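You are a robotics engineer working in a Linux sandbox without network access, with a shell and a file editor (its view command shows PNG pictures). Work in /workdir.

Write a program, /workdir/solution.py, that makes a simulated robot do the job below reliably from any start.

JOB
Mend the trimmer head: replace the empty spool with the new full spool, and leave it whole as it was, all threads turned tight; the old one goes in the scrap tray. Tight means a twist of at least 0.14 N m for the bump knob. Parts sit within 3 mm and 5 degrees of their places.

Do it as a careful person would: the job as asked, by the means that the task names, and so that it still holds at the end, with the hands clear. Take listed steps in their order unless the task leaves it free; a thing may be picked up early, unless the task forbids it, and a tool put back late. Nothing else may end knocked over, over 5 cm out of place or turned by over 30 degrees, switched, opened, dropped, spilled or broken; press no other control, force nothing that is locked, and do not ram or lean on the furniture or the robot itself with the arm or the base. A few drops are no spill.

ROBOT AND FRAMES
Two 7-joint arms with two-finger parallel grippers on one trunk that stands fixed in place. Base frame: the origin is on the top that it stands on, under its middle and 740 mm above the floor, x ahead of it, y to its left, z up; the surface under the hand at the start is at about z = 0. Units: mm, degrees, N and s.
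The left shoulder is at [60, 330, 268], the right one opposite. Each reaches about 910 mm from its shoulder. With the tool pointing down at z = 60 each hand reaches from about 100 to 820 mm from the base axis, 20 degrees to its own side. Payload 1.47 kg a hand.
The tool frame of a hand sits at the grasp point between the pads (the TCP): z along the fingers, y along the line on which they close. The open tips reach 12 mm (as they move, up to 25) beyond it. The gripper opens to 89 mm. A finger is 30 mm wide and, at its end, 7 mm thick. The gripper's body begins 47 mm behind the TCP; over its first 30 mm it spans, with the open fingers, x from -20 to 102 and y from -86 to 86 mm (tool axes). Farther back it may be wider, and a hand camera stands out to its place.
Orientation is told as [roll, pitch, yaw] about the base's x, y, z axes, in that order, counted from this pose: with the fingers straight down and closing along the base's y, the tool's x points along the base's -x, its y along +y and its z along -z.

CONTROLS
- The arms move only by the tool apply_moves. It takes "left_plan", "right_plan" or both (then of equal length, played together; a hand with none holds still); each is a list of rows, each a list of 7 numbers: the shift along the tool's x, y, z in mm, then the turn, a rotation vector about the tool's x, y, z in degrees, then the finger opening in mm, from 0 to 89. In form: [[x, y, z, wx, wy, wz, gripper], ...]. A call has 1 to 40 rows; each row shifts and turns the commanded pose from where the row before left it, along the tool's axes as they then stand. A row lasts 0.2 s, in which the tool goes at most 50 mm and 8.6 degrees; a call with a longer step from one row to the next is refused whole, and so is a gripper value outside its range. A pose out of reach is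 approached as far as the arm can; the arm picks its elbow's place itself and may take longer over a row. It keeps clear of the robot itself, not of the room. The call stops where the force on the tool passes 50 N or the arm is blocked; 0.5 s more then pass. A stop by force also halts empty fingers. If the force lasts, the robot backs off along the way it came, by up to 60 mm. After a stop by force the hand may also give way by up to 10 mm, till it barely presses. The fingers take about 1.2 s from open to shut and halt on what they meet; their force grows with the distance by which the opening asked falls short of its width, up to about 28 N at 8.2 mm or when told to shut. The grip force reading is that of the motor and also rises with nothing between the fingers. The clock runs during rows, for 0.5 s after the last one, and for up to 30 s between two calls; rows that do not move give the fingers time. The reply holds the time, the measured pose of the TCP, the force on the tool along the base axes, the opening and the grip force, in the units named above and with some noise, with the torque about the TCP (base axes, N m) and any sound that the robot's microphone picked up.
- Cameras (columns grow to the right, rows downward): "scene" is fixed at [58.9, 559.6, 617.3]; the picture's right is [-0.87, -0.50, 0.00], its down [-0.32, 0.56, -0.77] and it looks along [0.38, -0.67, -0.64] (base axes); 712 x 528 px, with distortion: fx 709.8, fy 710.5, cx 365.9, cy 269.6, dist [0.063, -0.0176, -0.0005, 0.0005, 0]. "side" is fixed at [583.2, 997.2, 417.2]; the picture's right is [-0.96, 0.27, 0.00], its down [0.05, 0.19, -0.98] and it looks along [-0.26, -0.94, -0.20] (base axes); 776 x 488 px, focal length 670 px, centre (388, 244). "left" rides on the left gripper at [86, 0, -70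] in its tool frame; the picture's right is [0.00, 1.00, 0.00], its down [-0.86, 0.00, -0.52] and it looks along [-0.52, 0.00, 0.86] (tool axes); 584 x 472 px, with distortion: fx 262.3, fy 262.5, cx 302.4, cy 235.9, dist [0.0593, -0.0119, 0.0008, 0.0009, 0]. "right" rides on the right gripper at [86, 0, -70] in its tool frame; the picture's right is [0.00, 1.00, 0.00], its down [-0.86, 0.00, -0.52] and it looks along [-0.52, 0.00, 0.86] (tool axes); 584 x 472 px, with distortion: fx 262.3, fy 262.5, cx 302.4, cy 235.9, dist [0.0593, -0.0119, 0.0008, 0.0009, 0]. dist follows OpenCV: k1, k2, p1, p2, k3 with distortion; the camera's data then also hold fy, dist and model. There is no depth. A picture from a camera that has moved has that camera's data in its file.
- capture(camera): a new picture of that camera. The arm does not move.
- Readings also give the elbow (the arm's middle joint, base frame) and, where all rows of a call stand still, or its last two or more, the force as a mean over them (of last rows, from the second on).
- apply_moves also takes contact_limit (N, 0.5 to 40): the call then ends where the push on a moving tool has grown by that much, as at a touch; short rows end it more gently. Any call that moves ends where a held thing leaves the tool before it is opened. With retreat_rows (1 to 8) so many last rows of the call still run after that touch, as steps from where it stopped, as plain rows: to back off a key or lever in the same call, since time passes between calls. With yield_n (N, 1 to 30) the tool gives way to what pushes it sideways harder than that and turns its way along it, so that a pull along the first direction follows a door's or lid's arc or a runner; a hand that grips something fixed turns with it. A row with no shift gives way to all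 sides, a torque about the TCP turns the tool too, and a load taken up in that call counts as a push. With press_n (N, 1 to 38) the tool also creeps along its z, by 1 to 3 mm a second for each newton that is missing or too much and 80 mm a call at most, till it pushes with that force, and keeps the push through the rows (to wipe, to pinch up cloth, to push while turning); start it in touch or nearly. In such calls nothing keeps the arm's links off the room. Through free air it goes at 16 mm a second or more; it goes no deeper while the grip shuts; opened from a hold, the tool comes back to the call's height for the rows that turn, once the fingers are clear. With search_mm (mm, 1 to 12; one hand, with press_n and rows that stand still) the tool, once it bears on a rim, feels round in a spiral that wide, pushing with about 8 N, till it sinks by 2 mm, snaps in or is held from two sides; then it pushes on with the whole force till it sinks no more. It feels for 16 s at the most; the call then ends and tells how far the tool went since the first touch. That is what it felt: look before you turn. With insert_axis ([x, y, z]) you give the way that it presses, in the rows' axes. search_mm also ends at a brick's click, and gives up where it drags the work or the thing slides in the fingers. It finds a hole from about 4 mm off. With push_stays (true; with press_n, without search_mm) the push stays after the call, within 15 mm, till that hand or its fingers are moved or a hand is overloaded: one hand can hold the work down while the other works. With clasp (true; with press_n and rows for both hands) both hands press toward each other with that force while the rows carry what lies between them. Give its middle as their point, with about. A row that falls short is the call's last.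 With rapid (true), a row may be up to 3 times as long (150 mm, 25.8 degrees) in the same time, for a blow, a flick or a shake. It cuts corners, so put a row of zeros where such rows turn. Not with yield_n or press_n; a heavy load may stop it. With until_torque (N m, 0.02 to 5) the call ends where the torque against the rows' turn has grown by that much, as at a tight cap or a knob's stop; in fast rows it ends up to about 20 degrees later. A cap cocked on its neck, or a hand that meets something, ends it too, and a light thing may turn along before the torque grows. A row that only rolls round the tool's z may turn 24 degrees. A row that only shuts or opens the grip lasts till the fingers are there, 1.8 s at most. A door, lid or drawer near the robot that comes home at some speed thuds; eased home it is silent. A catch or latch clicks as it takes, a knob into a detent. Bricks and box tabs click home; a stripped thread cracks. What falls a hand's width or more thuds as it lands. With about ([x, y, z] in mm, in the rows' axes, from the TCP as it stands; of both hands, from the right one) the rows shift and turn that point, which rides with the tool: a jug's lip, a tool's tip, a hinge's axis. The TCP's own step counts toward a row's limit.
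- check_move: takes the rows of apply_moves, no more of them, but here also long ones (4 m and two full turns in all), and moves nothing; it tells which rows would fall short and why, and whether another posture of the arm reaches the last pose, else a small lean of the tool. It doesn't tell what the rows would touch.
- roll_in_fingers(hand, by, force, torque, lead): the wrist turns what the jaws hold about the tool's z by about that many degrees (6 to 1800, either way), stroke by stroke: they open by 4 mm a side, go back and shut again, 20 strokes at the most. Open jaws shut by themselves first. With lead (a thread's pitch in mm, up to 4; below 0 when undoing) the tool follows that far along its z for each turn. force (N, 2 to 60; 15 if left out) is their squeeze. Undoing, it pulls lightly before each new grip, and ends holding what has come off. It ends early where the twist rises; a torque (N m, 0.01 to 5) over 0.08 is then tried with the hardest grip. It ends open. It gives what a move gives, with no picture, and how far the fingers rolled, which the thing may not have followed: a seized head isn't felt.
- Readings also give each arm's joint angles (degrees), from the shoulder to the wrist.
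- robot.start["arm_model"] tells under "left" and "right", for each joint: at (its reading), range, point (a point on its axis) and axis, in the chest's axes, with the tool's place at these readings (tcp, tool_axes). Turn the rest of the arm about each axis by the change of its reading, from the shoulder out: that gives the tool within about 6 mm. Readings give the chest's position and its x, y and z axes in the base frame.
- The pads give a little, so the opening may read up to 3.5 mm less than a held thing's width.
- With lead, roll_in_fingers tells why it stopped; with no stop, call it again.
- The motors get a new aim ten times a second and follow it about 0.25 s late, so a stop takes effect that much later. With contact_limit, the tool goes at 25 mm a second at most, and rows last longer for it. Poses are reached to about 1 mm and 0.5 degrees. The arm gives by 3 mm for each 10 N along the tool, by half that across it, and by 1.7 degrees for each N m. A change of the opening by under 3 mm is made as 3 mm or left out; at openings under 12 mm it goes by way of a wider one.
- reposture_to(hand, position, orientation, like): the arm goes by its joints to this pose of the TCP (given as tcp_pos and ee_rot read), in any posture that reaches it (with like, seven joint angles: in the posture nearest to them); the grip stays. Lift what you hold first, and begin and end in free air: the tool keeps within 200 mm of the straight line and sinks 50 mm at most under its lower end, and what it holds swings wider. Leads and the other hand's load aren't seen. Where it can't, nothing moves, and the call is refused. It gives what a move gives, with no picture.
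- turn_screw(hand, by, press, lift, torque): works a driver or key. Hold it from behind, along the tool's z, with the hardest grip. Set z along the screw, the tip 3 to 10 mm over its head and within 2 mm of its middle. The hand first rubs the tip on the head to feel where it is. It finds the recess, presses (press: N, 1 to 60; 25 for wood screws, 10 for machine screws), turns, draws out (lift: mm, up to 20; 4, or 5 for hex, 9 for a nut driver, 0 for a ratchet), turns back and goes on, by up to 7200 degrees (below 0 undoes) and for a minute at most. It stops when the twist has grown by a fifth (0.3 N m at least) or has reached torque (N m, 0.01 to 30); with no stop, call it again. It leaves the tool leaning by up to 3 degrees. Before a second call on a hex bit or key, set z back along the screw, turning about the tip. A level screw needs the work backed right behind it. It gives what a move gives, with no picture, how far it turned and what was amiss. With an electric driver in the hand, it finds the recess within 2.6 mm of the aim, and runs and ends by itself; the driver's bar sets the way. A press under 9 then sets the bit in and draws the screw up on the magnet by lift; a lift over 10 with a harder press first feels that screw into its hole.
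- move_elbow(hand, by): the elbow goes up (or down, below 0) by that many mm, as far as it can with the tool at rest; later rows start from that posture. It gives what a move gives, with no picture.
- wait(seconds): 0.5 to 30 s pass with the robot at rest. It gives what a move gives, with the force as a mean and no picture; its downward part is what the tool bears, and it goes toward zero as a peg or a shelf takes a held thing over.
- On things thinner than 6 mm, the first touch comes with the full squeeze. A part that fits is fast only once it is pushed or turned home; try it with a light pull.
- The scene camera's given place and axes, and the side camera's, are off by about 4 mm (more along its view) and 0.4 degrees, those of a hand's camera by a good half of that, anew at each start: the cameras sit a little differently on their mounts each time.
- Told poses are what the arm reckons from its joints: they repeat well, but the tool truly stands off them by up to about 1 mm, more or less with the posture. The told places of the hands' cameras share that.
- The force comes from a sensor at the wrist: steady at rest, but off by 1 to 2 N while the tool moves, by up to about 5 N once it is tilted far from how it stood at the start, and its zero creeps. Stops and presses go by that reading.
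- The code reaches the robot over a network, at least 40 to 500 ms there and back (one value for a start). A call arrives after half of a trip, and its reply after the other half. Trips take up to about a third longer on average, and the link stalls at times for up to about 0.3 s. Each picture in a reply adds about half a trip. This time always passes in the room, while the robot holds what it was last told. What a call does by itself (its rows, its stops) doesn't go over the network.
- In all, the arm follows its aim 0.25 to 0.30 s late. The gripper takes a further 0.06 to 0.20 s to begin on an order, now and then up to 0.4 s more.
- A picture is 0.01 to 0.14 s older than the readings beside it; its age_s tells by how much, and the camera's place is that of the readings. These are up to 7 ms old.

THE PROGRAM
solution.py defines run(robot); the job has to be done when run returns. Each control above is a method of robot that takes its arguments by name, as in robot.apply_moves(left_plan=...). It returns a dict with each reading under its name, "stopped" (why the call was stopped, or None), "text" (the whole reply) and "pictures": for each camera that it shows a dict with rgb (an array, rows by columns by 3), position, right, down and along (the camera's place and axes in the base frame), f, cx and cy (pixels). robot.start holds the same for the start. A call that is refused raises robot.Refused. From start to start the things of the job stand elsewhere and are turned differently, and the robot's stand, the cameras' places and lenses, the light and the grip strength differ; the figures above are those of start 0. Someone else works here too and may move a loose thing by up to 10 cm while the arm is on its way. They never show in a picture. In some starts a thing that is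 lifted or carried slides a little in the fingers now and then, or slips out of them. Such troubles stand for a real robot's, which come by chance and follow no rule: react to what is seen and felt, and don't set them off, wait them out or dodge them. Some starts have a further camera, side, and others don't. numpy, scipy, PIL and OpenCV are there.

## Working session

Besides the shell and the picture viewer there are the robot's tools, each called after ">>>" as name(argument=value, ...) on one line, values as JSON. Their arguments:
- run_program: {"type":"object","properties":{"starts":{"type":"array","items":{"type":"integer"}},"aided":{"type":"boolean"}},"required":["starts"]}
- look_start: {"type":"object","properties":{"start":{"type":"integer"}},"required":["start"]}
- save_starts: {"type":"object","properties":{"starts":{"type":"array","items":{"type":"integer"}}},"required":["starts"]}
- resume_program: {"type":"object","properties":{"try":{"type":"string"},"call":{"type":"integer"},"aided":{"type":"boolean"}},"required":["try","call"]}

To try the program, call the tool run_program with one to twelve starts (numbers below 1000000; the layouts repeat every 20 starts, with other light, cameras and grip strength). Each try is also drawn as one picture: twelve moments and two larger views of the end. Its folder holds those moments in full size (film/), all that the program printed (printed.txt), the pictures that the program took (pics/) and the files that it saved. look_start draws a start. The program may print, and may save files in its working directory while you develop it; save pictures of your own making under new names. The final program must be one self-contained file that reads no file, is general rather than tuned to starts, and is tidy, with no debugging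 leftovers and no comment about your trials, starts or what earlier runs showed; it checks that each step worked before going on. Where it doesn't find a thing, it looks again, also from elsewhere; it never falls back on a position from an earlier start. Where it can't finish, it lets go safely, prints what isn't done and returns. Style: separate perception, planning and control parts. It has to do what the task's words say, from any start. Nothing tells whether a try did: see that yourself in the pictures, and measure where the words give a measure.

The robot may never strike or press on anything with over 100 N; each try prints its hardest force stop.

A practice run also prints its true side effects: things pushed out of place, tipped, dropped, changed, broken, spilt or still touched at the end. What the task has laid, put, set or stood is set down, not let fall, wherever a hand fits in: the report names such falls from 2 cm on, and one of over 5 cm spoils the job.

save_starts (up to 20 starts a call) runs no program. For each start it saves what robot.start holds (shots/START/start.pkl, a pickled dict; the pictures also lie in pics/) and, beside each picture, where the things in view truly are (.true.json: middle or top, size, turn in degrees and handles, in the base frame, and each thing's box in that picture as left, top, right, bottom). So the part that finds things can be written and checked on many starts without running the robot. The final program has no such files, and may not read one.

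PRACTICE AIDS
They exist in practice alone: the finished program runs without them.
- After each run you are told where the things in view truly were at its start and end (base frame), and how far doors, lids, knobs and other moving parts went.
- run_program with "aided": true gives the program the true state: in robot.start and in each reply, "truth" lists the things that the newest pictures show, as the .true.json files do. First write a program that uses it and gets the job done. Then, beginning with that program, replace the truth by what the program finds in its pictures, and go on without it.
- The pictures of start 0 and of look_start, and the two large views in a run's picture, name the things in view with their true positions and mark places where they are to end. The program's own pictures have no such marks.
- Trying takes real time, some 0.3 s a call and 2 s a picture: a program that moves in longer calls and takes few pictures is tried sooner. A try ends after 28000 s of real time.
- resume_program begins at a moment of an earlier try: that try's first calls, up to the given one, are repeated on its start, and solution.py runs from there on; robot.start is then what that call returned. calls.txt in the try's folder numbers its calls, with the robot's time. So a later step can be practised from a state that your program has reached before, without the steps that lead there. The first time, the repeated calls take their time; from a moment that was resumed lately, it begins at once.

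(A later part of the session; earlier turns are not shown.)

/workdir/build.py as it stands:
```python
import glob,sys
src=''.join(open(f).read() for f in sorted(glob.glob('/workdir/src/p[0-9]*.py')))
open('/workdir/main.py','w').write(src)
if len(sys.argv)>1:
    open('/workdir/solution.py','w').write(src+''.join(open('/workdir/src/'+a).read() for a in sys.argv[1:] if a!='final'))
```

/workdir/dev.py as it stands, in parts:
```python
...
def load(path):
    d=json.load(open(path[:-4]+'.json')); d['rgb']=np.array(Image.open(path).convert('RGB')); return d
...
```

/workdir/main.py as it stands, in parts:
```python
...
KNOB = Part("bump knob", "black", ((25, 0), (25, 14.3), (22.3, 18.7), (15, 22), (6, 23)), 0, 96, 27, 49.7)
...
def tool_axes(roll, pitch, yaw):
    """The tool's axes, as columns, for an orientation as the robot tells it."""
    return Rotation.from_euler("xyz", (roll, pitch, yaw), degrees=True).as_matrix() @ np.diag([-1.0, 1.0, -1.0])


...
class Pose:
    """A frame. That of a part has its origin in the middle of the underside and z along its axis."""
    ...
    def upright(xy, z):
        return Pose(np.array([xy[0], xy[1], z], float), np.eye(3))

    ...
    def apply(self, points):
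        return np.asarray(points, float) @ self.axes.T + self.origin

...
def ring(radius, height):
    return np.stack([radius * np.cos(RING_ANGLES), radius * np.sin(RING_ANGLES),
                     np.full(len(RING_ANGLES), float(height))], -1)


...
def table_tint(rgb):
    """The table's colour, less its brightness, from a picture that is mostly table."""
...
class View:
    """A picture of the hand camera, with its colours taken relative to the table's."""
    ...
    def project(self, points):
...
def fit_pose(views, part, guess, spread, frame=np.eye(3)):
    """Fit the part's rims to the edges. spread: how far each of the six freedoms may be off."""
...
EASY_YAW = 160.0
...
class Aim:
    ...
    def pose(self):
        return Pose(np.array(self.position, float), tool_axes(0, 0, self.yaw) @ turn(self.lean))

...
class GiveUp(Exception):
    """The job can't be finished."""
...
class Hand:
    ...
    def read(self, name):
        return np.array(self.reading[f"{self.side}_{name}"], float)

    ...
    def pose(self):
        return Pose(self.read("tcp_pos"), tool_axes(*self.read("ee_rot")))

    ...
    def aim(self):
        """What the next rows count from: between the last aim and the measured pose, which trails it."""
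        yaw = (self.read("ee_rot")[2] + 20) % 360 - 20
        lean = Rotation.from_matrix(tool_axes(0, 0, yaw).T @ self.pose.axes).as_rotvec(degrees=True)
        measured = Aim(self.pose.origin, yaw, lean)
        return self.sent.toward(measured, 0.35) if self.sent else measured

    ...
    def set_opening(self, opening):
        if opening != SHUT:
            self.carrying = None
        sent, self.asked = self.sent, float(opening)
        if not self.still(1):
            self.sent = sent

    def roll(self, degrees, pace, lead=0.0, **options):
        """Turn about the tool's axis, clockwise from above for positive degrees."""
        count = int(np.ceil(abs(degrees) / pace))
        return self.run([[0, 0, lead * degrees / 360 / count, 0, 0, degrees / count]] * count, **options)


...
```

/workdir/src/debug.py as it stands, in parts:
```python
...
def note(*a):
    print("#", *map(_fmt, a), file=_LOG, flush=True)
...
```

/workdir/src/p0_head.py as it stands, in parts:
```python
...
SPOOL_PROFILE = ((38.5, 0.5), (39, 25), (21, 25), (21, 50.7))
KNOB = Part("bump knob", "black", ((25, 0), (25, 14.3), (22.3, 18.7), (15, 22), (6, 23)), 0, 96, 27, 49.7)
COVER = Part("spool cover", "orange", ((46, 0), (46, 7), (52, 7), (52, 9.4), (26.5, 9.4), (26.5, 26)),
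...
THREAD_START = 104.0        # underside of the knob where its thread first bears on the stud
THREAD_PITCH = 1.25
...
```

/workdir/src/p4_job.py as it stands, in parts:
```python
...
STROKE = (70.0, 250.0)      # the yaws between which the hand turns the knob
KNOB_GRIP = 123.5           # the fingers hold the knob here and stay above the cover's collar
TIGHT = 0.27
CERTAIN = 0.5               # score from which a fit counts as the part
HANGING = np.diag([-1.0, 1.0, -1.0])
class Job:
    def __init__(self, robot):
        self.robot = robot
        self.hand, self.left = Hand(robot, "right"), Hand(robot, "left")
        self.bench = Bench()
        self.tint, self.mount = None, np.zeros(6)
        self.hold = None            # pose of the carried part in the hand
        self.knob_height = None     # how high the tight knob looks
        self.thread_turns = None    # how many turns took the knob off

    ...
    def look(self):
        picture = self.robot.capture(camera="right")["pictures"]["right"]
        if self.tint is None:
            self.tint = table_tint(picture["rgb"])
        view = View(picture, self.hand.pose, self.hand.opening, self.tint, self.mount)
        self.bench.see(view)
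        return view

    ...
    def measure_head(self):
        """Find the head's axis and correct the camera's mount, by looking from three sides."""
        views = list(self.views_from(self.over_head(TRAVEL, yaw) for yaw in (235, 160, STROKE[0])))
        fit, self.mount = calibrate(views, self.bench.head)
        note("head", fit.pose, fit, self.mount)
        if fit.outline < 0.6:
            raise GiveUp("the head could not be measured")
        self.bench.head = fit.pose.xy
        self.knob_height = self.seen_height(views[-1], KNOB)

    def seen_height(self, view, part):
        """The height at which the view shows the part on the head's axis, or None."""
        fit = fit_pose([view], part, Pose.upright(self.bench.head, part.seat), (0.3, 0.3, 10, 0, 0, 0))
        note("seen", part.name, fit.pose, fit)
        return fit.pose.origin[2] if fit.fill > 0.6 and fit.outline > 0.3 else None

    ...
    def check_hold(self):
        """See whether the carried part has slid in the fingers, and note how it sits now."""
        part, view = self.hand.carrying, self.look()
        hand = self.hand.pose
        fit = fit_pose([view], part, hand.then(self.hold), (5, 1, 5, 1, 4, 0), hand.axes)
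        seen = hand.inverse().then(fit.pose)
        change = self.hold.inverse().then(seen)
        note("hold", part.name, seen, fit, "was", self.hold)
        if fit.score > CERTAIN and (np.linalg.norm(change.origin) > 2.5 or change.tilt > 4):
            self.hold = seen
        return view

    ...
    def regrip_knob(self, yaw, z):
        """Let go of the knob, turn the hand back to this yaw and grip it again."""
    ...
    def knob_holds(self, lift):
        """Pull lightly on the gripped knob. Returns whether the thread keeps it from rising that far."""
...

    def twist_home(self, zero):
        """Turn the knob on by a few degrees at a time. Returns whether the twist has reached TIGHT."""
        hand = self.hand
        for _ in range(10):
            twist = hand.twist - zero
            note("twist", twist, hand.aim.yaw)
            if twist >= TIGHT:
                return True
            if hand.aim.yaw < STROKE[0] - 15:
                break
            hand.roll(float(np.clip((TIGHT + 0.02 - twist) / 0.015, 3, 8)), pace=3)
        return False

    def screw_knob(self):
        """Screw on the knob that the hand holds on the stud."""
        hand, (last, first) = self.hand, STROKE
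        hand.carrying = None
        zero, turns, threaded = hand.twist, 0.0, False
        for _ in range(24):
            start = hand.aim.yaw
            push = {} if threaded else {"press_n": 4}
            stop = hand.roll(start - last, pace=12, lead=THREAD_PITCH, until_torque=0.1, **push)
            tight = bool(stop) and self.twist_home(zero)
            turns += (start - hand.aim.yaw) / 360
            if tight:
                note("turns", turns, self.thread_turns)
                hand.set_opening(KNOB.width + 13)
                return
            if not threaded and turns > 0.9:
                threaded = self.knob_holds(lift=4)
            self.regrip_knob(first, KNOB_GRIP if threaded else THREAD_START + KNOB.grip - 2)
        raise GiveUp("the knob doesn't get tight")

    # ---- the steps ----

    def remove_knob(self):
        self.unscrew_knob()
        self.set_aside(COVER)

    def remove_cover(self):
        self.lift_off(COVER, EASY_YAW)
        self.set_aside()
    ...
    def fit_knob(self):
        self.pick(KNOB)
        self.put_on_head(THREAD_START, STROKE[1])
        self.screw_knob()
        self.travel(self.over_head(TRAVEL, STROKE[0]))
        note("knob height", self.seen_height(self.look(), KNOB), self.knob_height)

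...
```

View /workdir/runs/019_start42/film.png

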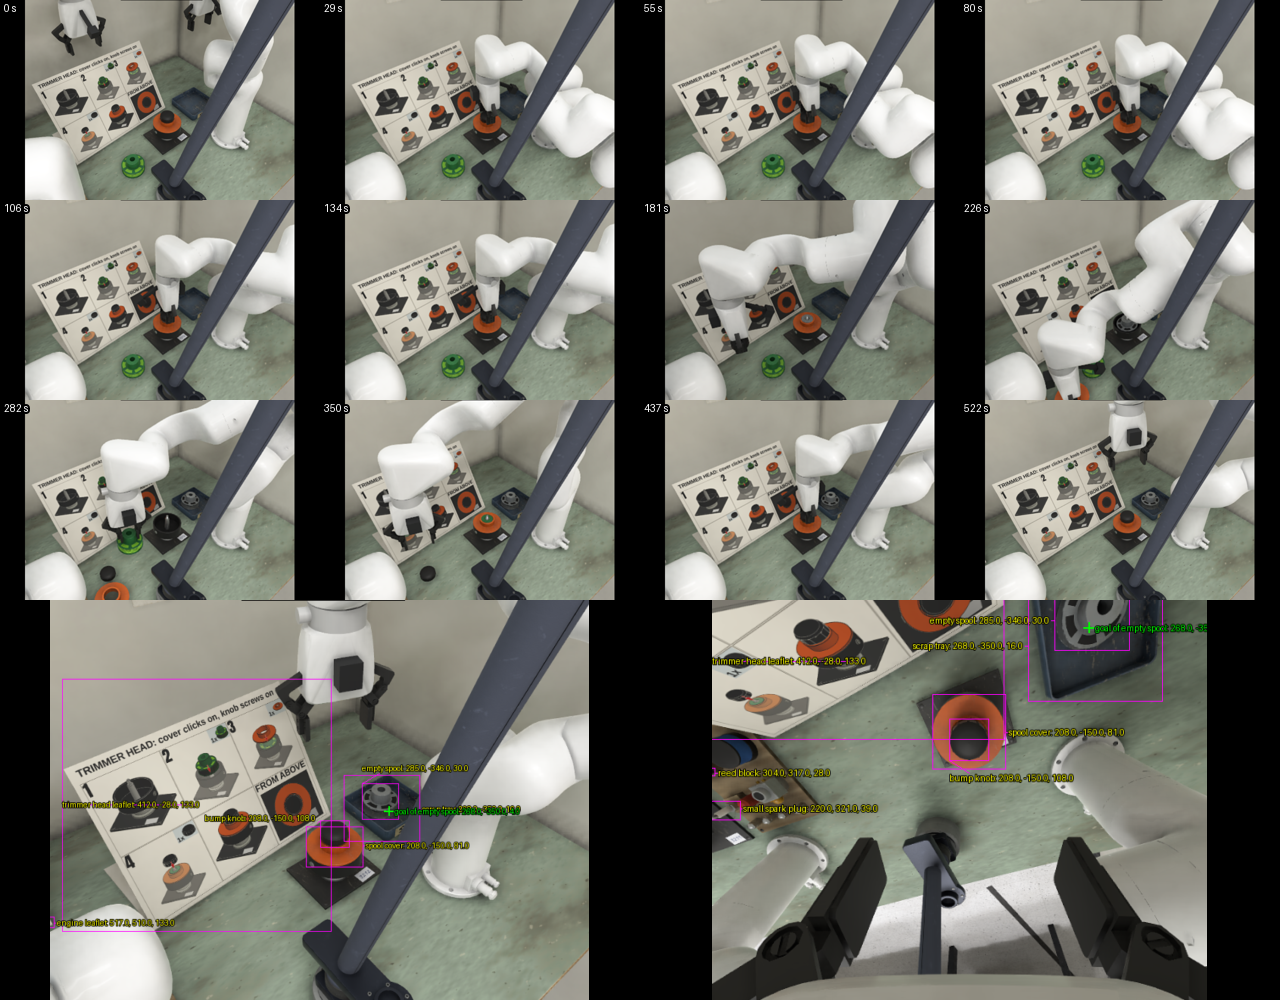

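```bash
cd /workdir && cp solution.py sol_019.py && grep '^#' runs/019_start40/log.txt | cut -c1-150; for s in 42 43 45 46 49; do echo == $s; grep -E '^# (pull|turns|knob h|cover|above|twist)' runs/019_start$s/log.txt | cut -c3- | tr '\n' ';'; echo; done; cat runs/019_start40/printed.txt
```

```text
# STEP find the things
# STEP measure the head
# head [308.4 -99.8  68. ] ax[0. 0.] o0.96 f0.67 s1.00 [ 0.48  0.22  2.8  -0.    0.01 -0.  ]
# seen bump knob [ 307.7 -102.7   99.6] ax[0. 0.] o0.86 f0.79 s1.00
# STEP take off the knob
# pull True -0.20
# pull True -0.50
# pull True -0.40
# pull True -0.50
# pull True -0.20
# pull False 12.80
# hold bump knob [-0.  -0.4 19.8] ax[-0.8  0.1] o0.87 f0.98 s0.88 was [ 0.   0.  19.8] ax[0. 0.]
# hold bump knob [-0.2 -0.5 19.7] ax[-0.1  0. ] o1.00 f0.97 s0.88 was [ 0.   0.  19.8] ax[0. 0.]
# free 177 0
# STEP take off the cover
# hold spool cover [-0.3 -0.3 33.6] ax[-0.3  0.2] o0.96 f1.00 s0.81 was [ 0.   0.  33.7] ax[0. 0.]
# hold spool cover [-0.4 -0.2 33.5] ax[-0.3  0.2] o0.97 f0.99 s0.81 was [ 0.   0.  33.7] ax[0. 0.]
# free 286 0
# STEP put the empty spool in the scrap tray
# hold empty spool [ 0.6 -0.1 59.5] ax[-0.4 -0. ] o0.90 f0.83 s0.84 was [ 0.   0.  52.9] ax[0. 0.]
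# hold empty spool [ 0.2 -0.1 59.1] ax[0.  0.1] o0.76 f0.86 s0.84 was [ 0.6 -0.1 59.5] ax[-0.4 -0. ]
# free 188 3
# in tray o0.26 f0.89 s1.00
# STEP put in the full spool
# hold full spool [ 0.5 -0.1 52.2] ax[-0.1  0. ] o0.97 f0.83 s0.80 was [ 0.   0.  53.2] ax[0. 0.]
# hold full spool [ 0.2 -0.2 51. ] ax[0.9 0.1] o0.80 f0.81 s0.79 was [ 0.   0.  53.2] ax[0. 0.]
# above -0.10
# seen full spool [308.7 -99.   45.8] ax[0. 0.] o0.81 f1.00 s1.00
# spool height 45.82
# STEP snap on the cover
# hold spool cover [-0.1  0.  33.1] ax[-0.3 -0. ] o0.97 f0.99 s0.81 was [ 0.  0. 33.] ax[0. 0.]
# hold spool cover [-0.2  0.1 32.8] ax[-0.2  0. ] o0.95 f1.00 s0.81 was [ 0.  0. 33.] ax[0. 0.]
# above 0.00
# cover touch 2.10
# cover touch after 0.90 True
# seen spool cover [308.2 -99.7  67.9] ax[0. 0.] o0.99 f1.00 s1.00
# cover height 67.87
# STEP screw the knob tight
# hold bump knob [-0.  -0.5 27.3] ax[-0. -0.] o0.85 f0.88 s0.92 was [ 0.   0.  27.2] ax[0. 0.]
# hold bump knob [-0.2 -0.1 27.8] ax[-0.4  0. ] o1.00 f0.97 s0.92 was [ 0.   0.  27.2] ax[0. 0.]
# above 0.20
# pull True 0.00
# twist -0.11 85.20
# twist 0.21 78.00
# twist 0.26 72.70
# twist 0.39 70.00
# turns 6.00 6.50
# seen bump knob [ 307.6 -102.7   99.9] ax[0. 0.] o0.87 f0.78 s1.00
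# knob height 99.85 99.64
# STEP take the hand away
== 42
pull True 0.00;pull True 0.00;pull True 0.00;pull True 0.00;pull True -0.20;pull False 13.20;above 47.50;above -0.10;above -0.20;cover touch 1.50;cover touch after 0.10 True;cover height 67.39;above -0.40;pull True 0.00;twist -0.16 87.80;twist 0.17 80.40;twist -0.07 72.40;twist 0.39 64.90;turns 6.02 6.50;knob height 98.50 98.70;
== 43
pull True -0.30;pull True -0.40;pull True -0.40;pull True -0.40;pull True -0.30;pull False 13.10;above 2.09;above 2.20;cover touch 2.20;cover touch after 1.00 True;cover height 67.69;above 3.00;above -0.10;pull True 0.00;twist -0.08 87.60;twist 0.10 80.00;twist 0.25 72.20;twist 0.64 70.00;turns 6.01 6.50;knob height 96.89 99.33;
== 45
pull True -0.20;pull True -0.30;pull True -0.30;pull True -0.70;pull True -0.30;pull False 13.40;above -0.60;above 0.80;cover touch 2.20;cover touch after 0.60 True;cover height 67.48;above 1.70;pull True -0.40;twist 0.07 70.50;twist 0.04 63.00;twist -0.23 55.20;twist 0.92 48.60;turns 6.07 6.50;knob height 95.93 99.41;
== 46
pull True -0.10;pull True -0.40;pull True -0.30;pull True -0.30;pull True -0.70;pull True 1.80;pull False 12.40;above 0.10;above -0.50;cover touch 1.80;cover touch after 0.60 True;cover height 67.37;above -0.10;pull True 0.00;twist -0.09 87.80;twist 0.07 80.60;twist 0.37 73.10;turns 6.00 7.00;knob height 98.55 98.74;
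== 49
pull True -0.10;pull True -0.40;pull True -0.50;pull True -0.70;pull True -0.60;pull False 12.90;above 0.00;above -0.20;cover touch 2.20;cover touch after 0.70 True;cover height 67.61;above -0.40;pull True 0.00;twist -0.14 85.50;twist 0.24 78.60;twist 0.26 75.30;twist 0.25 72.10;twist 0.57 69.90;turns 6.01 6.50;knob height 99.18 99.31;
The spool is changed and the knob is tight.
```

```bash
cd /workdir && for s in 45 42 43; do echo == $s; grep -B5 -A1 -E '^# twist' runs/019_start$s/log.txt | grep -v '^--' | cut -c1-250 | tail -16; done; ls runs/019_start45; tail -3 runs/019_start45/calls.txt
```

```text
== 45
269 apply t443.5 r1 [308.2, -99.5, 123.0] [0.2, 0.2, 70.1] F[0.4, -0.3, -0.1] Tz0.01 w62.7 ey-176  
270 apply t445.9 r8 [308.1, -99.2, 123.7] [-0.2, -0.2, -109.8] F[0.5, -0.1, 0.0] Tz0.02 w62.7 ey-288  
271 apply t446.8 r1 [308.6, -99.9, 123.3] [0.3, -0.2, -110.4] F[0.4, -0.6, -0.2] Tz0.01 w62.7 ey-288  
272 apply t448.8 r1 [308.4, -99.9, 123.4] [0.2, -0.2, -110.4] F[0.4, -0.6, -0.1] Tz0.01 w48.9 ey-288  
273 apply t452.8 r15 [308.4, -100.0, 123.0] [0.0, 0.0, 70.5] F[0.5, 0.4, -0.3] Tz0.08 w48.9 ey-175 {'until_torque': 0.1} ['stopped in row 15 (right hand): the torque grew by the amount asked; the commanded pose is now the measured one']
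# twist 0.07 70.50
274 apply t454.1 r3 [308.2, -99.9, 122.7] [-0.1, -0.1, 63.0] F[2.3, 1.6, -0.1] Tz0.05 w48.9 ey-171  
# twist 0.04 63.00
275 apply t455.4 r3 [308.0, -99.9, 122.7] [-0.3, -0.3, 55.2] F[4.3, -1.7, -0.2] Tz-0.22 w48.9 ey-167  
# twist -0.23 55.20
276 apply t456.7 r3 [308.5, -99.4, 122.8] [0.0, -0.2, 48.6] F[1.3, -1.1, -0.4] Tz0.93 w49.2 ey-163  
# twist 0.92 48.60
# turns 6.07 6.50
== 42
269 apply t498.5 r1 [207.9, -150.8, 123.6] [0.1, 0.3, 69.4] F[-0.4, -0.4, 0.3] Tz0.01 w62.7 ey-231  
270 apply t501.1 r8 [207.9, -150.5, 124.0] [-0.1, -0.1, -109.5] F[-0.4, -0.2, 0.2] Tz0.0 w62.7 ey-357  
271 apply t502.2 r1 [208.3, -149.6, 123.6] [0.4, -0.3, -110.1] F[-0.2, -0.2, 0.3] Tz-0.01 w62.7 ey-356  
272 apply t504.3 r1 [208.1, -149.5, 123.7] [0.3, -0.3, -110.1] F[-0.2, -0.3, 0.6] Tz0.0 w50.1 ey-357  
273 apply t508.1 r15 [207.9, -151.5, 123.3] [0.2, 0.4, 87.8] F[2.6, 1.0, 0.3] Tz-0.15 w50.1 ey-244 {'until_torque': 0.1} ['stopped in row 15 (right hand): the torque grew by the amount asked; the commanded pose is now the measured one']
# twist -0.16 87.80
274 apply t509.5 r3 [207.8, -151.5, 123.0] [0.3, 0.4, 80.4] F[-1.6, -1.0, 2.1] Tz0.18 w50.1 ey-239  
# twist 0.17 80.40
275 apply t510.9 r3 [207.6, -151.5, 122.9] [0.2, 0.4, 72.4] F[1.2, 0.8, 0.4] Tz-0.06 w50.1 ey-236  
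# twist -0.07 72.40
276 apply t512.3 r3 [207.7, -151.3, 123.0] [0.3, 0.4, 64.9] F[-3.4, -0.2, 0.7] Tz0.4 w49.6 ey-229  
# twist 0.39 64.90
# turns 6.02 6.50
== 43
268 apply t433.6 r1 [258.2, -49.8, 124.2] [0.0, -0.1, 69.8] F[0.0, 0.4, -0.1] Tz0.01 w62.8 ey-282  
269 apply t435.8 r8 [258.4, -49.5, 123.5] [0.1, 0.1, -109.9] F[-0.3, 0.3, 0.4] Tz0.01 w62.8 ey-329  
270 apply t436.7 r1 [258.5, -49.2, 124.0] [0.1, 0.1, -110.2] F[-0.2, 0.4, 0.1] Tz0.01 w62.8 ey-329  
271 apply t438.6 r1 [258.6, -49.2, 123.9] [-0.3, 0.0, -110.1] F[-0.4, 0.7, 0.2] Tz0.01 w50.0 ey-328  
272 apply t442.6 r15 [258.3, -50.4, 123.1] [0.0, 0.2, 87.6] F[-1.0, -1.4, 1.7] Tz-0.08 w50.0 ey-290 {'until_torque': 0.1} ['stopped in row 15 (right hand): the torque grew by the amount asked; the commanded pose is now the measured one']
# twist -0.08 87.60
273 apply t443.9 r3 [258.2, -50.4, 122.9] [0.1, 0.2, 80.0] F[-0.1, 1.9, 0.1] Tz0.1 w50.0 ey-287  
# twist 0.10 80.00
274 apply t445.1 r3 [258.1, -50.5, 122.9] [0.0, 0.2, 72.2] F[-2.3, -0.5, 1.8] Tz0.25 w50.0 ey-283  
# twist 0.25 72.20
275 apply t446.0 r1 [258.2, -50.1, 122.8] [-0.1, 0.2, 70.0] F[0.6, 0.2, 0.0] Tz0.64 w50.0 ey-282  
# twist 0.64 70.00
# turns 6.01 6.50
calls.txt
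film
film.png
log.txt
pics
printed.txt
shots.pkl
solution.py
281 462.1 s apply_moves
282 465.3 s apply_moves
283 465.4 s capture
```

```bash
cd /workdir && grep -B7 -A2 -E '^# hold empty' runs/019_start40/log.txt | cut -c1-250 | head -24; for s in 40 42 43 45 46 49; do echo == $s; grep -E '^# hold' runs/019_start$s/log.txt | awk '{$1="";$2="";print}' | cut -c1-100; grep -E 'repos|left the|out of reach|fall short' runs/019_start$s/log.txt | cut -c1-200; done
```

```text
127 apply t197.9 r4 [308.7, -99.9, 179.6] [0.0, -0.2, 160.2] F[0.2, 0.5, -0.3] Tz0.0 w59.1 ey-216  
128 apply t198.7 r1 [308.5, -99.6, 144.2] [0.2, -0.3, 160.2] F[0.2, 0.4, 0.0] Tz0.0 w59.1 ey-214  
129 apply t201.4 r10 [308.9, -99.6, 96.9] [0.0, -0.1, 160.0] F[0.1, 0.3, -0.2] Tz0.01 w59.1 ey-206 {'contact_limit': 5.0} 
130 apply t203.4 r1 [308.9, -99.5, 96.9] [-0.1, -0.1, 160.0] F[0.2, 0.4, -0.1] Tz0.0 w41.1 ey-206  
131 apply t205.4 r7 [308.6, -99.5, 108.8] [-0.1, -0.1, 160.0] F[0.2, 0.3, -0.8] Tz0.0 w40.8 ey-208 {'contact_limit': 20} 
132 apply t207.2 r6 [308.2, -99.8, 179.6] [-0.1, -0.1, 160.0] F[0.3, 0.4, -0.6] Tz0.0 w40.5 ey-216  
133 captu pic12 bump[168, -20, 12]t0y55 spool[247, 60, 13]t0y-93 empty[308, -100, 145]t0y-95 full[361, 102, 26]t0y-158 scrap[368, -300, 16]t0y-90
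# hold empty spool [ 0.6 -0.1 59.5] ax[-0.4 -0. ] o0.90 f0.83 s0.84 was [ 0.   0.  52.9] ax[0. 0.]
134 check every row is in reach
135 apply t209.7 r7 [369.8, -296.1, 179.4] [-0.3, -0.5, 119.8] F[0.3, 0.5, -0.6] Tz0.01 w40.5 ey-181  
136 captu pic13 bump[168, -20, 12]t0y55 spool[247, 60, 13]t0y-93 empty[369, -295, 145]t1y-135 full[361, 102, 26]t0y-158 scrap[368, -300, 16]t0y-90
# hold empty spool [ 0.2 -0.1 59.1] ax[0.  0.1] o0.76 f0.86 s0.84 was [ 0.6 -0.1 59.5] ax[-0.4 -0. ]
# free 188 3
137 apply t215.0 r22 [369.4, -294.8, 69.8] [-0.3, -0.5, 119.8] F[0.2, 0.3, -0.8] Tz0.01 w40.5 ey-219 {'contact_limit': 5.0} 
== 40
  bump knob [-0. -0.4 19.8] ax[-0.8 0.1] o0.87 f0.98 s0.88 was [ 0. 0. 19.8] ax[0. 0.]
  bump knob [-0.2 -0.5 19.7] ax[-0.1 0. ] o1.00 f0.97 s0.88 was [ 0. 0. 19.8] ax[0. 0.]
  spool cover [-0.3 -0.3 33.6] ax[-0.3 0.2] o0.96 f1.00 s0.81 was [ 0. 0. 33.7] ax[0. 0.]
  spool cover [-0.4 -0.2 33.5] ax[-0.3 0.2] o0.97 f0.99 s0.81 was [ 0. 0. 33.7] ax[0. 0.]
  empty spool [ 0.6 -0.1 59.5] ax[-0.4 -0. ] o0.90 f0.83 s0.84 was [ 0. 0. 52.9] ax[0. 0.]
  empty spool [ 0.2 -0.1 59.1] ax[0. 0.1] o0.76 f0.86 s0.84 was [ 0.6 -0.1 59.5] ax[-0.4 -0. ]
  full spool [ 0.5 -0.1 52.2] ax[-0.1 0. ] o0.97 f0.83 s0.80 was [ 0. 0. 53.2] ax[0. 0.]
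  full spool [ 0.2 -0.2 51. ] ax[0.9 0.1] o0.80 f0.81 s0.79 was [ 0. 0. 53.2] ax[0. 0.]
  spool cover [-0.1 0. 33.1] ax[-0.3 -0. ] o0.97 f0.99 s0.81 was [ 0. 0. 33.] ax[0. 0.]
  spool cover [-0.2 0.1 32.8] ax[-0.2 0. ] o0.95 f1.00 s0.81 was [ 0. 0. 33.] ax[0. 0.]
  bump knob [-0. -0.5 27.3] ax[-0. -0.] o0.85 f0.88 s0.92 was [ 0. 0. 27.2] ax[0. 0.]
  bump knob [-0.2 -0.1 27.8] ax[-0.4 0. ] o1.00 f0.97 s0.92 was [ 0. 0. 27.2] ax[0. 0.]
2 repos t7.4 r0 [289.5, -180.1, 379.8] [0.0, -0.2, -179.9] F[0.2, 0.0, 0.1] Tz0.0 w88.8 ey-208 {'position': [290.0, -180.0, 380.0]} 
187 apply t279.3 r3 [309.3, -99.5, 97.5] [-0.1, 0.1, 160.1] F[0.3, 0.5, -0.5] Tz0.0 w79.2 ey-232  ['stopped in row 2 (right hand): the held thing left the tool; the commanded pose is now the measured 
== 42
  bump knob [ 0.9 -0.5 21.2] ax[-2.9 2. ] o0.94 f0.98 s0.89 was [ 0. 0. 20.2] ax[0. 0.]
  bump knob [-0.6 0.1 21.6] ax[-1.7 -0.2] o0.80 f0.94 s0.89 was [ 0. 0. 20.2] ax[0. 0.]
  spool cover [ 0. -0.2 34.6] ax[0.3 0.1] o0.96 f0.99 s0.82 was [ 0. 0. 34.3] ax[0. 0.]
  spool cover [-0. -0.3 34.1] ax[ 0.4 -0.1] o0.87 f1.00 s0.82 was [ 0. 0. 34.3] ax[0. 0.]
  empty spool [ 0.4 -0.2 52.5] ax[0.2 0.1] o0.93 f0.84 s0.80 was [ 0. 0. 53.5] ax[0. 0.]
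  empty spool [-0.3 -0.8 52.4] ax[0.3 0.2] o0.77 f0.85 s0.80 was [ 0. 0. 53.5] ax[0. 0.]
  full spool [-0.1 -0. 53. ] ax[-0.5 -0.1] o0.99 f0.75 s0.81 was [ 0. 0. 53.3] ax[0. 0.]
  full spool [ 0.1 -0.4 52.8] ax[-0.5 0.1] o0.96 f0.76 s0.81 was [ 0. 0. 53.3] ax[0. 0.]
  spool cover [ 0.8 -0.4 34. ] ax[-0.5 0.1] o0.93 f1.00 s0.82 was [ 0. 0. 33.8] ax[0. 0.]
  spool cover [ 0.7 -0.3 33.8] ax[-0.4 0.1] o0.98 f0.99 s0.82 was [ 0. 0. 33.8] ax[0. 0.]
  bump knob [ 0.1 -0.4 27. ] ax[ 0.1 -0.1] o0.83 f0.86 s0.93 was [ 0. 0. 26.9] ax[0. 0.]
  bump knob [ 0.3 -0.6 28.1] ax[-2.1 3.2] o0.83 f0.97 s0.94 was [ 0. 0. 26.9] ax[0. 0.]
2 repos t8.1 r0 [290.2, -179.9, 379.5] [0.0, 0.1, 179.9] F[-0.2, -0.2, 0.1] Tz0.01 w88.8 ey-208 {'position': [290.0, -180.0, 380.0]} 
116 check right hand would fall short: row 4 (row 4: the arm would meet the other arm; short by 4.0 mm and 0.0 degrees; another posture of the arm reaches the last pose)
191 apply t339.9 r3 [207.7, -152.3, 96.5] [0.1, -0.1, 160.3] F[-0.4, -0.2, 0.0] Tz0.0 w68.0 ey-387  ['stopped in row 3 (right hand): the held thing left the tool; the commanded pose is now the measure
210 repos t372.3 r0 [208.2, -149.7, 249.9] [0.0, -0.1, -110.3] F[-0.2, -0.2, -0.3] Tz0.0 w50.1 ey-314 {'position': [208.0293928299138, -150.1654059661121, 250.0]} 
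== 43
  bump knob [-0. -0.2 20.6] ax[-0.9 0. ] o0.87 f0.98 s0.88 was [ 0. 0. 20.3] ax[0. 0.]
  bump knob [ 0.5 -0.2 21. ] ax[-3.2 -1.5] o0.96 f0.94 s0.88 was [ 0. 0. 20.3] ax[0. 0.]
  spool cover [-1. -0.7 32.7] ax[-0.5 0.1] o0.97 f1.00 s0.80 was [ 0. 0. 33.5] ax[0. 0.]
  spool cover [-1.5 -0.6 32.7] ax[-0.6 0.2] o0.97 f1.00 s0.80 was [ 0. 0. 33.5] ax[0. 0.]
  empty spool [ 0.6 -0.5 51.6] ax[-0.4 -0. ] o0.93 f0.84 s0.79 was [ 0. 0. 53.] ax[0. 0.]
  empty spool [ 0.5 -0.6 50.9] ax[-0.1 0.1] o0.72 f0.84 s0.79 was [ 0. 0. 53.] ax[0. 0.]
  full spool [ 1.5 -0.6 51. ] ax[ 0.3 -0.1] o0.82 f0.83 s0.80 was [ 0. 0. 52.7] ax[0. 0.]
  full spool [ 1.6 -0.6 50.8] ax[-0.2 -0.2] o0.86 f0.81 s0.80 was [ 0. 0. 52.7] ax[0. 0.]
  spool cover [ 0.1 -0.6 32.2] ax[-0.7 0.1] o0.97 f1.00 s0.81 was [ 0. 0. 32.7] ax[0. 0.]
  spool cover [ 0.1 -0.7 32.8] ax[-0.5 0. ] o0.97 f1.00 s0.81 was [ 0. 0. 32.7] ax[0. 0.]
  bump knob [-0.2 -0.3 26.7] ax[-0.4 0. ] o0.94 f0.87 s0.93 was [ 0. 0. 26.6] ax[0. 0.]
  bump knob [ 0.1 -0.1 26.7] ax[-0.4 -0. ] o0.96 f0.98 s0.93 was [ 0. 0. 26.6] ax[0. 0.]
2 repos t7.1 r0 [290.0, -180.2, 380.2] [0.0, 0.2, 180.0] F[-0.1, -0.3, 0.3] Tz0.0 w88.8 ey-210 {'position': [290.0, -180.0, 380.0]} 
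188 apply t286.0 r3 [257.5, -51.9, 96.4] [0.0, -0.1, 159.9] F[-0.4, 0.3, 0.6] Tz-0.01 w70.0 ey-277  ['stopped in row 3 (right hand): the held thing left the tool; the commanded pose is now the measure
== 45
  bump knob [ 0.2 -0. 20.1] ax[-3.7 0.2] o0.87 f0.98 s0.88 was [ 0. 0. 19.7] ax[0. 0.]
  bump knob [-0.9 -0. 20. ] ax[ 0. -0.3] o0.80 f0.93 s0.88 was [ 0. 0. 19.7] ax[0. 0.]
  spool cover [ 0.9 0.1 34.2] ax[-0.2 0.3] o0.91 f1.00 s0.82 was [ 0. 0. 34.2] ax[0. 0.]
  spool cover [ 0.2 0.1 34.4] ax[-0.3 0.2] o0.93 f1.00 s0.82 was [ 0. 0. 34.2] ax[0. 0.]
  empty spool [ 0.7 -0.5 52.1] ax[0.4 0.2] o0.79 f0.84 s0.80 was [ 0. 0. 53.4] ax[0. 0.]
  empty spool [ 0.4 -0.3 52.9] ax[-0.1 0.2] o0.79 f0.82 s0.81 was [ 0. 0. 53.4] ax[0. 0.]
  full spool [ 1.4 -0.3 51.6] ax[-0.5 0.2] o0.99 f0.84 s0.81 was [ 0. 0. 52.7] ax[0. 0.]
  full spool [ 1.6 -0.1 51.9] ax[-1. 0.2] o0.95 f0.83 s0.81 was [ 0. 0. 52.7] ax[0. 0.]
  spool cover [ 0.2 -0.1 33. ] ax[-0.3 0.2] o0.94 f1.00 s0.81 was [ 0. 0. 33.] ax[0. 0.]
  spool cover [ 0.1 -0.2 32.8] ax[-0.1 0.2] o0.92 f1.00 s0.81 was [ 0. 0. 33.] ax[0. 0.]
  bump knob [-0.4 0. 26.6] ax[ 0.1 -0.1] o1.00 f0.87 s0.92 was [ 0. 0. 27.1] ax[0. 0.]
  bump knob [-0.2 0.1 26.3] ax[-0.6 0.1] o0.96 f0.97 s0.91 was [ 0. 0. 27.1] ax[0. 0.]
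2 repos t7.5 r0 [290.5, -180.3, 379.6] [0.2, 0.0, -179.9] F[-0.1, 0.1, 0.0] Tz0.0 w88.8 ey-210 {'position': [290.0, -180.0, 380.0]} 
191 apply t299.5 r3 [308.5, -98.4, 96.8] [-0.3, 0.0, 159.7] F[0.2, -0.4, -0.3] Tz0.0 w69.9 ey-265  ['stopped in row 2 (right hand): the held thing left the tool; the commanded pose is now the measured
210 repos t326.8 r0 [308.6, -99.9, 250.2] [0.1, -0.3, -110.1] F[0.4, -0.4, -0.4] Tz0.01 w48.9 ey-263 {'position': [308.24996310653927, -99.4148427345367, 250.0]} 
== 46
  bump knob [-0. 0.1 19.7] ax[-4.1 -1.3] o0.87 f0.97 s0.88 was [ 0. 0. 20.1] ax[0. 0.]
  bump knob [-2.5 0.7 21.3] ax[ 1.4 -3.6] o0.90 f0.90 s0.89 was [-0. 0.1 19.7] ax[-4.1 -1.3]
  spool cover [-0.4 -0.1 33.4] ax[-0.4 0.2] o0.96 f1.00 s0.81 was [ 0. 0. 33.7] ax[0. 0.]
  spool cover [-0.9 0.1 33.3] ax[-0.5 0.3] o0.97 f1.00 s0.81 was [ 0. 0. 33.7] ax[0. 0.]
  empty spool [ 1.1 -0.2 52.1] ax[-0.2 0.2] o0.93 f0.84 s0.80 was [ 0. 0. 53.7] ax[0. 0.]
  empty spool [ 1.4 -0.4 52.1] ax[-0.3 0.5] o0.81 f0.82 s0.80 was [ 0. 0. 53.7] ax[0. 0.]
  full spool [-0.1 -0.3 52.4] ax[-0.4 0.3] o0.96 f0.83 s0.80 was [ 0. 0. 52.6] ax[0. 0.]
  full spool [ 0.8 -0.1 51.4] ax[-0. 0.2] o0.92 f0.80 s0.80 was [ 0. 0. 52.6] ax[0. 0.]
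  spool cover [-0.2 -0.1 33.2] ax[-0.5 0.1] o0.99 f1.00 s0.81 was [ 0. 0. 32.9] ax[0. 0.]
  spool cover [-0.3 -0. 32.9] ax[-0.3 -0.1] o0.97 f1.00 s0.81 was [ 0. 0. 32.9] ax[0. 0.]
  bump knob [-0.4 0. 27.9] ax[-0.8 0.1] o1.00 f0.88 s0.94 was [ 0. 0. 27.6] ax[0. 0.]
  bump knob [-0.7 0.2 27.7] ax[-0.5 -0. ] o0.98 f0.97 s0.94 was [ 0. 0. 27.6] ax[0. 0.]
2 repos t7.0 r0 [289.9, -180.0, 379.8] [0.0, 0.2, -180.0] F[0.2, -0.4, 0.3] Tz0.0 w88.7 ey-205 {'position': [290.0, -180.0, 380.0]} 
193 apply t293.5 r3 [259.3, -47.1, 96.5] [0.3, 0.0, 160.0] F[-0.5, 0.0, -0.2] Tz0.01 w70.0 ey-278  ['stopped in row 2 (right hand): the held thing left the tool; the commanded pose is now the measured
212 repos t320.5 r0 [258.2, -49.8, 249.5] [0.0, 0.1, -110.0] F[-0.4, 0.1, -0.5] Tz0.01 w50.0 ey-268 {'position': [257.9434728236792, -49.700024409056, 250.0]} 
== 49
  bump knob [ 0.6 -0.5 20.2] ax[-3.4 1.8] o0.87 f0.98 s0.87 was [ 0. 0. 20.3] ax[0. 0.]
  bump knob [-0.7 -0.6 19.6] ax[-0.3 0.2] o1.00 f0.94 s0.87 was [ 0. 0. 20.3] ax[0. 0.]
  spool cover [ 0.1 -0.4 34.6] ax[-0. -0.] o0.99 f1.00 s0.82 was [ 0. 0. 34.5] ax[0. 0.]
  spool cover [ 0.1 0.2 34.2] ax[-0.1 -0. ] o0.97 f1.00 s0.82 was [ 0. 0. 34.5] ax[0. 0.]
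  empty spool [ 1.1 -0.6 51.1] ax[-0.2 0. ] o0.96 f0.85 s0.80 was [ 0. 0. 52.7] ax[0. 0.]
  empty spool [ 0.3 -0.3 51.8] ax[0.1 0.4] o0.81 f0.83 s0.80 was [ 0. 0. 52.7] ax[0. 0.]
  full spool [ 1.5 -0.9 51.2] ax[-0.4 0. ] o0.91 f0.99 s0.80 was [ 0. 0. 52.7] ax[0. 0.]
  full spool [ 1.5 0. 51.9] ax[-0.4 0.2] o0.97 f0.93 s0.80 was [ 0. 0. 52.7] ax[0. 0.]
  spool cover [-0.3 0.2 33.8] ax[-0.2 -0.4] o0.99 f1.00 s0.82 was [ 0. 0. 34.] ax[0. 0.]
  spool cover [-0.3 -0.2 34.1] ax[-0. -0.5] o0.97 f1.00 s0.82 was [ 0. 0. 34.] ax[0. 0.]
  bump knob [-0. -0.1 26.7] ax[0.2 0. ] o0.90 f0.87 s0.91 was [ 0. 0. 26.5] ax[0. 0.]
  bump knob [ 0.3 -0.1 26.3] ax[0.1 0.1] o1.00 f0.98 s0.91 was [ 0. 0. 26.5] ax[0. 0.]
2 repos t7.4 r0 [289.8, -179.8, 379.8] [0.0, 0.2, -179.9] F[-0.2, 0.1, -0.2] Tz-0.01 w88.8 ey-204 {'position': [290.0, -180.0, 380.0]} 
186 apply t282.4 r3 [308.9, -47.4, 96.7] [0.1, 0.0, 159.9] F[0.1, 0.0, -0.5] Tz-0.02 w69.9 ey-292  ['stopped in row 2 (right hand): the held thing left the tool; the commanded pose is now the measured
```

```bash
cd /workdir && cat > solution.py <<'EOF'
import numpy as np
def run(robot):
    def mv(rows,**k):
        return robot.apply_moves(right_plan=[[*map(float,r),0.0] for r in rows],**k)
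    Z=[0]*6
    r=mv([[0,0,0.04,0,0,12]]*15,until_torque=0.1)
    print(r['right_ee_rot'],r['right_ft_torque'],r['stopped'])
    r=mv([Z]*4); print([k for k in r if k.startswith('right')]); print([l for l in r['text'].split('\n') if 'mean' in l])
    out=[]
    for i in range(26):
        r=mv([[0,0,0,0,0,1.0]]); a=r['right_ft_torque'][2]; y=r['right_ee_rot'][2]
        r=mv([Z]*3); b=r['right_ft_torque'][2]
        out.append(f"{y:.1f}:{a:.2f}/{b:.2f}"+('!'+r['text'].split('heard')[1][:20] if 'heard' in r['text'] else ''))
    print(' '.join(out))
EOF
```

```text
(no output)
```

>>> resume_program(try="019_start45", call=272)

```text
start 45: the program ran to its end; ended at 512 s after 54 calls; force stops 0; side effects: th knob is still touched; picture: runs/020_start45/film.png
truly, at the start (base frame, mm): full spool middle [353.0, 65.0, 26.0], turned -46.0 degrees; spool cover middle [308.0, -100.0, 81.0], turned -90.0 degrees; bump knob middle [308.0, -100.0, 108.0], turned -90.0 degrees; scrap top [368.0, -300.0, 4.0], turned -90.0 degrees; trimmer head leaflet middle [586.0, -49.0, 133.0], turned -96.0 degrees; scrap tray middle [368.0, -300.0, 16.0], turned -90.0 degrees; air filter pod middle [404.0, 285.0, 28.0], turned -90.0 degrees; carburetor middle [322.0, 279.0, 32.0], turned -90.0 degrees
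truly, at the end (base frame, mm): full spool middle [309.0, -99.0, 70.0], turned -41.0 degrees; spool cover middle [308.0, -100.0, 81.0], turned -70.0 degrees; bump knob middle [308.0, -100.0, 108.0], turned 8.0 degrees; empty spool middle [370.0, -300.0, 30.0], turned -134.0 degrees; scrap top [368.0, -300.0, 4.0], turned -90.0 degrees; scrap tray middle [368.0, -300.0, 16.0], turned -90.0 degrees; trimmer head leaflet middle [586.0, -49.0, 133.0], turned -96.0 degrees; cap nut middle [272.0, 271.0, 20.0], turned -90.0 degrees; carburetor middle [322.0, 279.0, 32.0], turned -90.0 degrees; small spark plug middle [320.0, 371.0, 39.0], turned -90.0 degrees; air filter pod middle [404.0, 285.0, 28.0], turned -90.0 degrees; reed block middle [404.0, 367.0, 28.0], turned -90.0 degrees; cap nut middle [272.0, 379.0, 20.0], turned -90.0 degrees; plug cap middle [320.0, 327.0, 30.0], turned -90.0 degrees; cap nut middle [272.0, 307.0, 20.0], turned -90.0 degrees; cap nut middle [272.0, 343.0, 20.0], turned -90.0 degrees
[-0.1, 0.3, 70.5] [0.05, -0.07, -0.04] stopped in row 15 (right hand): the torque grew by the amount asked; the commanded pose is now the measured one
['right_tcp_pos', 'right_ee_rot', 'right_force', 'right_mean force', 'right_ft_torque', 'right_width', 'right_grip_force', 'right_joint angles', 'right_elbow', "right joints allow a turn about the tool's z of"]
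['left_mean force: [-0.11, -0.01, -0.21]', 'right_mean force: [1.35, -0.79, 0.11]']
69.7:0.09/-0.04 68.7:0.17/0.16 67.7:-0.15/-0.09 66.8:0.12/0.13 65.7:0.19/0.20 64.7:0.11/0.15 63.8:-0.11/0.04 62.7:-0.10/-0.13 61.6:0.10/0.08 60.8:-0.22/-0.21 60.0:0.21/-0.06 59.0:0.14/0.13 57.8:0.03/0.26 57.0:0.06/0.18 56.0:0.25/-0.04 55.0:0.09/-0.04 53.7:0.26/0.00 52.9:0.26/0.00 52.5:0.16/-0.09 51.7:0.33/0.62 51.0:0.87/0.73 50.5:0.88/0.83 49.6:0.95/0.88 48.2:0.93/0.96 47.3:0.86/0.84 46.2:0.82/0.82
```

```bash
cd /workdir && cat off.py | head -50; cat > offrun.py <<'EOF'
from main import *
import pickle,glob,json,os
from PIL import Image
np.set_printoptions(precision=1,suppress=True,linewidth=220)
class Run:
    def __init__(s,d):
        s.d='/workdir/runs/'+d; s.shots=pickle.load(open(s.d+'/shots.pkl','rb'))
        s.files=sorted(glob.glob(s.d+'/pics/*right.png'))[-len(s.shots):]
        s.log=open(s.d+'/log.txt').read().split('\n')
        s.tint=table_tint(s.rgb(1)); s.mount=np.zeros(6); s.head=None
        for l in s.log:
            if l.startswith('# head'):
                s.mount=np.array(l.split('[')[-1].strip(']').split(),float); s.head=np.array(l.split('[')[1].split(']')[0].split(),float)[:2]
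    def rgb(s,n): return np.array(Image.open(s.files[n-1]).convert('RGB'))
    def view(s,n):
        t=s.shots[n-1]
        return View(dict(t['cam'],rgb=s.rgb(n)),Pose(np.array(t['pos'],float),tool_axes(*t['rot'])),t['w'],s.tint,s.mount)
    def before(s,prefix):
        out=[];n=0
        for l in s.log:
            if ' captu pic' in l: n=int(l.split('pic')[1].split()[0])
            if l.startswith(prefix): out.append(n)
        return out
def draw(im,view,part,pose,col=(255,0,255),k=1):
    for r,z in list(part.profile)+([(part.bore,part.height)] if part.bore else []):
        cv2.polylines(im,[np.round((view.project(pose.apply(ring(r,z)))+0.5)*k*16-8).astype(np.int32)],True,col,1,cv2.LINE_AA,4)
def sheet(ims,cols,out):
    h=max(i.shape[0] for i in ims); w=max(i.shape[1] for i in ims); rows=-(-len(ims)//cols)
    S=np.zeros((rows*h,cols*w,3),np.uint8)
    for n,i in enumerate(ims): S[n//cols*h:n//cols*h+i.shape[0],n%cols*w:n%cols*w+i.shape[1]]=i
    Image.fromarray(S).save(out)
def crop(view,point,half,k,fn=None):
    im=cv2.resize(view.rgb,None,fx=k,fy=k,interpolation=cv2.INTER_CUBIC)
    if fn: fn(im)
    u,v=(view.project(np.array(point,float))*k).astype(int); h=half*k
    im=np.pad(im,((h,h),(h,h),(0,0))); u=np.clip(u,0,im.shape[1]-2*h); v=np.clip(v,0,im.shape[0]-2*h)
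    return im[v:v+2*h,u:u+2*h]
EOF
cat > t12.py <<'EOF'
from offrun import *
ims=[]
for d in sorted(os.listdir('runs')):
    if not d.startswith('019'): continue
    R=Run(d); out=[]
    for n in R.before('# seen bump'):
        v=R.view(n); f=fit_pose([v],KNOB,Pose.upright(R.head,96),(0,0,10,0,0,0)); out.append(f'{f.pose.origin[2]:.1f} o{f.outline:.2f}')
        ims.append(crop(v,[*R.head,105],55,2,lambda im:draw(im,v,KNOB,Pose.upright(R.head,96),k=2)))
    print(d,len(R.files),len(R.shots),out)
sheet(ims,6,'v/a.png')
EOF
python3 t12.py
```

```text
from main import *
import main, glob, json, time
from dev import load, sheet
from t3 import layout
np.set_printoptions(precision=2,suppress=True,linewidth=220)
def pics(d): return sorted(glob.glob(f'runs/{d}/pics/*right.png'))
_m={}
def mkview(path,opening,tint,mount=np.zeros(6),run=None):
    d=load(path)
    # hand pose from the camera's told pose, by the mount of the start
    import pickle,re
    s=int(re.search(r'start(\d+)',path).group(1))
    A=np.array([d['right'],d['down'],d['along']]).T; u,_,v=np.linalg.svd(A); cam=Pose(np.array(d['position']),u@v)
    B=np.array([[0,1,0],[-.857,0,-.516],[-.516,0,.857]]).T; u,_,v=np.linalg.svd(B)
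    hand=cam.then(Pose(np.array([86.,0,-70]),u@v).inverse())
    return View(d,hand,opening,tint,mount)
def draw(view,items,crop=None,W=None,mask=True):
    im=view.rgb.copy(); k=3
    im=cv2.resize((255*(im/255.)**.8).astype(np.uint8),None,fx=k,fy=k,interpolation=cv2.INTER_CUBIC)
    if mask:
        cs,_=cv2.findContours(view.unhidden,cv2.RETR_LIST,cv2.CHAIN_APPROX_NONE); cv2.drawContours(im,[c*k+1 for c in cs],-1,(255,0,255),1)
    pts=[]
    for part,pose in items:
        e=trace_edges(view,part,pose,3); P=view.project(pose.apply(e.points)); pts.append(view.project(pose.apply(np.vstack([ring(r,z) for r,z in part.profile]))))
        for p in P: cv2.circle(im,tuple(np.round(p*k+1).astype(int)),2,(0,255,255),-1)
        for p in e.pixels: cv2.circle(im,tuple(np.round(p*k+1).astype(int)),1,(255,0,0),-1)
    if crop and pts:
        a=np.vstack(pts)*k; m=(a.max(0)+a.min(0))/2; h=(a.max(0)-a.min(0)).max()/2+crop*k; s=W/(2*h)
        return cv2.warpAffine(im,np.array([[s,0,-s*(m[0]-h)],[0,s,-s*(m[1]-h)]]),(W,W),flags=cv2.INTER_AREA)
    return cv2.resize(im,(W,W*472//584),interpolation=cv2.INTER_AREA) if W else im
019_start40 30 30 ['96.0 o0.73', '96.4 o0.74']
019_start42 30 30 ['95.5 o0.77', '95.4 o0.78']
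019_start43 30 30 ['95.8 o0.77', '96.5 o0.82']
019_start45 30 30 ['96.2 o0.73', '95.8 o0.83']
019_start46 30 30 ['95.6 o0.81', '95.4 o0.81']
019_start49 30 30 ['96.0 o0.73', '96.4 o0.75']
```

View /workdir/v/a.png

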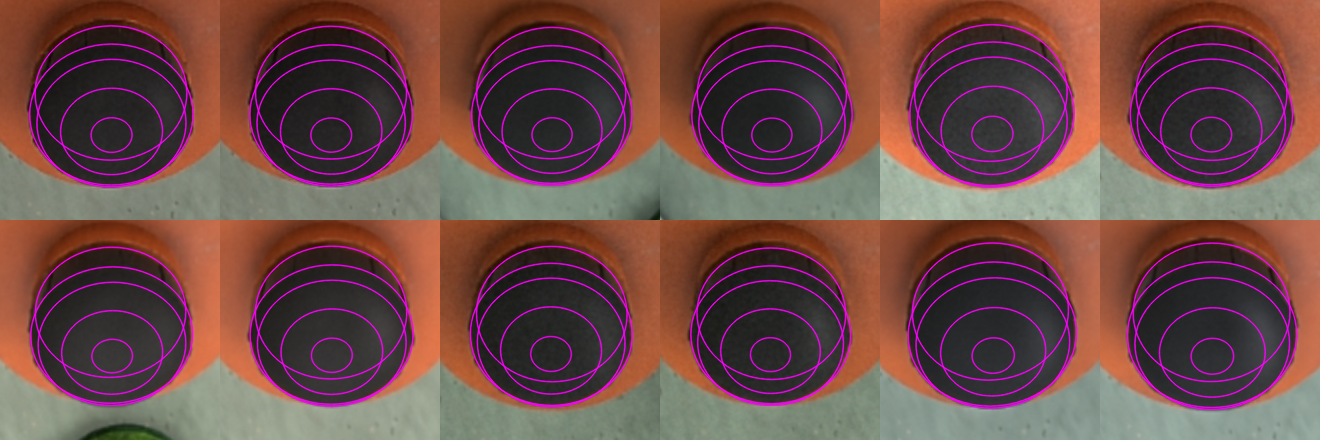

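```bash
cd /workdir && python3 - <<'EOF'
p='/workdir/src/p4_job.py'; s=open(p).read()
def rep(a,b):
    global s
    assert a in s, a
    s=s.replace(a,b)
rep("TIGHT = 0.27\n","TIGHT = 0.32                # more than the thread's friction, so the knob is on its seat\n")
rep("        self.knob_height = None     # how high the tight knob looks\n","")
rep("        self.knob_height = self.seen_height(views[-1], KNOB)\n","")
rep("(0.3, 0.3, 10, 0, 0, 0)","(0, 0, 10, 0, 0, 0)")
rep("(5, 1, 5, 1, 4, 0)","(5, 1, 8, 0, 4, 0)")
rep(", self.seen_height(self.look(), KNOB), self.knob_height)",", self.seen_height(self.look(), KNOB))")
i=s.index("    def twist_home"); j=s.index("    # ---- the steps")
s=s[:i]+'''    def twist_home(self, zero):
        """Turn the knob on degree by degree. Returns whether the twist has reached TIGHT."""
        hand = self.hand
        for _ in range(45):
            if hand.aim.yaw < STROKE[0] - 10:
                self.regrip_knob(EASY_YAW, KNOB_GRIP)
            hand.roll(1, pace=1)
            if hand.twist - zero >= TIGHT:
                note("twist", hand.twist - zero, hand.aim.yaw)
                return True
        return False

    def screw_knob(self):
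        """Screw on the knob that the hand holds on the stud."""
        hand, (last, first) = self.hand, STROKE
        hand.carrying = None
        zero, turns, threaded = hand.twist, 0.0, False
        for _ in range(24):
            start = hand.aim.yaw
            push = {} if threaded else {"press_n": 4}
            nearly_home = turns > self.thread_turns - 1.6
            stop = hand.roll(start - last, 7 if nearly_home else 14, THREAD_PITCH, until_torque=0.1, **push)
            turns += (start - hand.aim.yaw) / 360
            if stop and self.twist_home(zero):
                note("turns", turns, self.thread_turns)
                hand.set_opening(KNOB.width + 13)
                return
            if not threaded and turns > 0.9:
                threaded = self.knob_holds(lift=4)
            self.regrip_knob(first, KNOB_GRIP if threaded else THREAD_START + KNOB.grip)
        raise GiveUp("the knob doesn't get tight")

'''+s[j:]
open(p,'w').write(s)
p='/workdir/src/p0_head.py'; s=open(p).read()
rep("0, 96, 27, 49.7)","0, 96, 25.5, 49.7)")
open(p,'w').write(s)
EOF
python3 build.py debug.py
```

```text
(no output)
```

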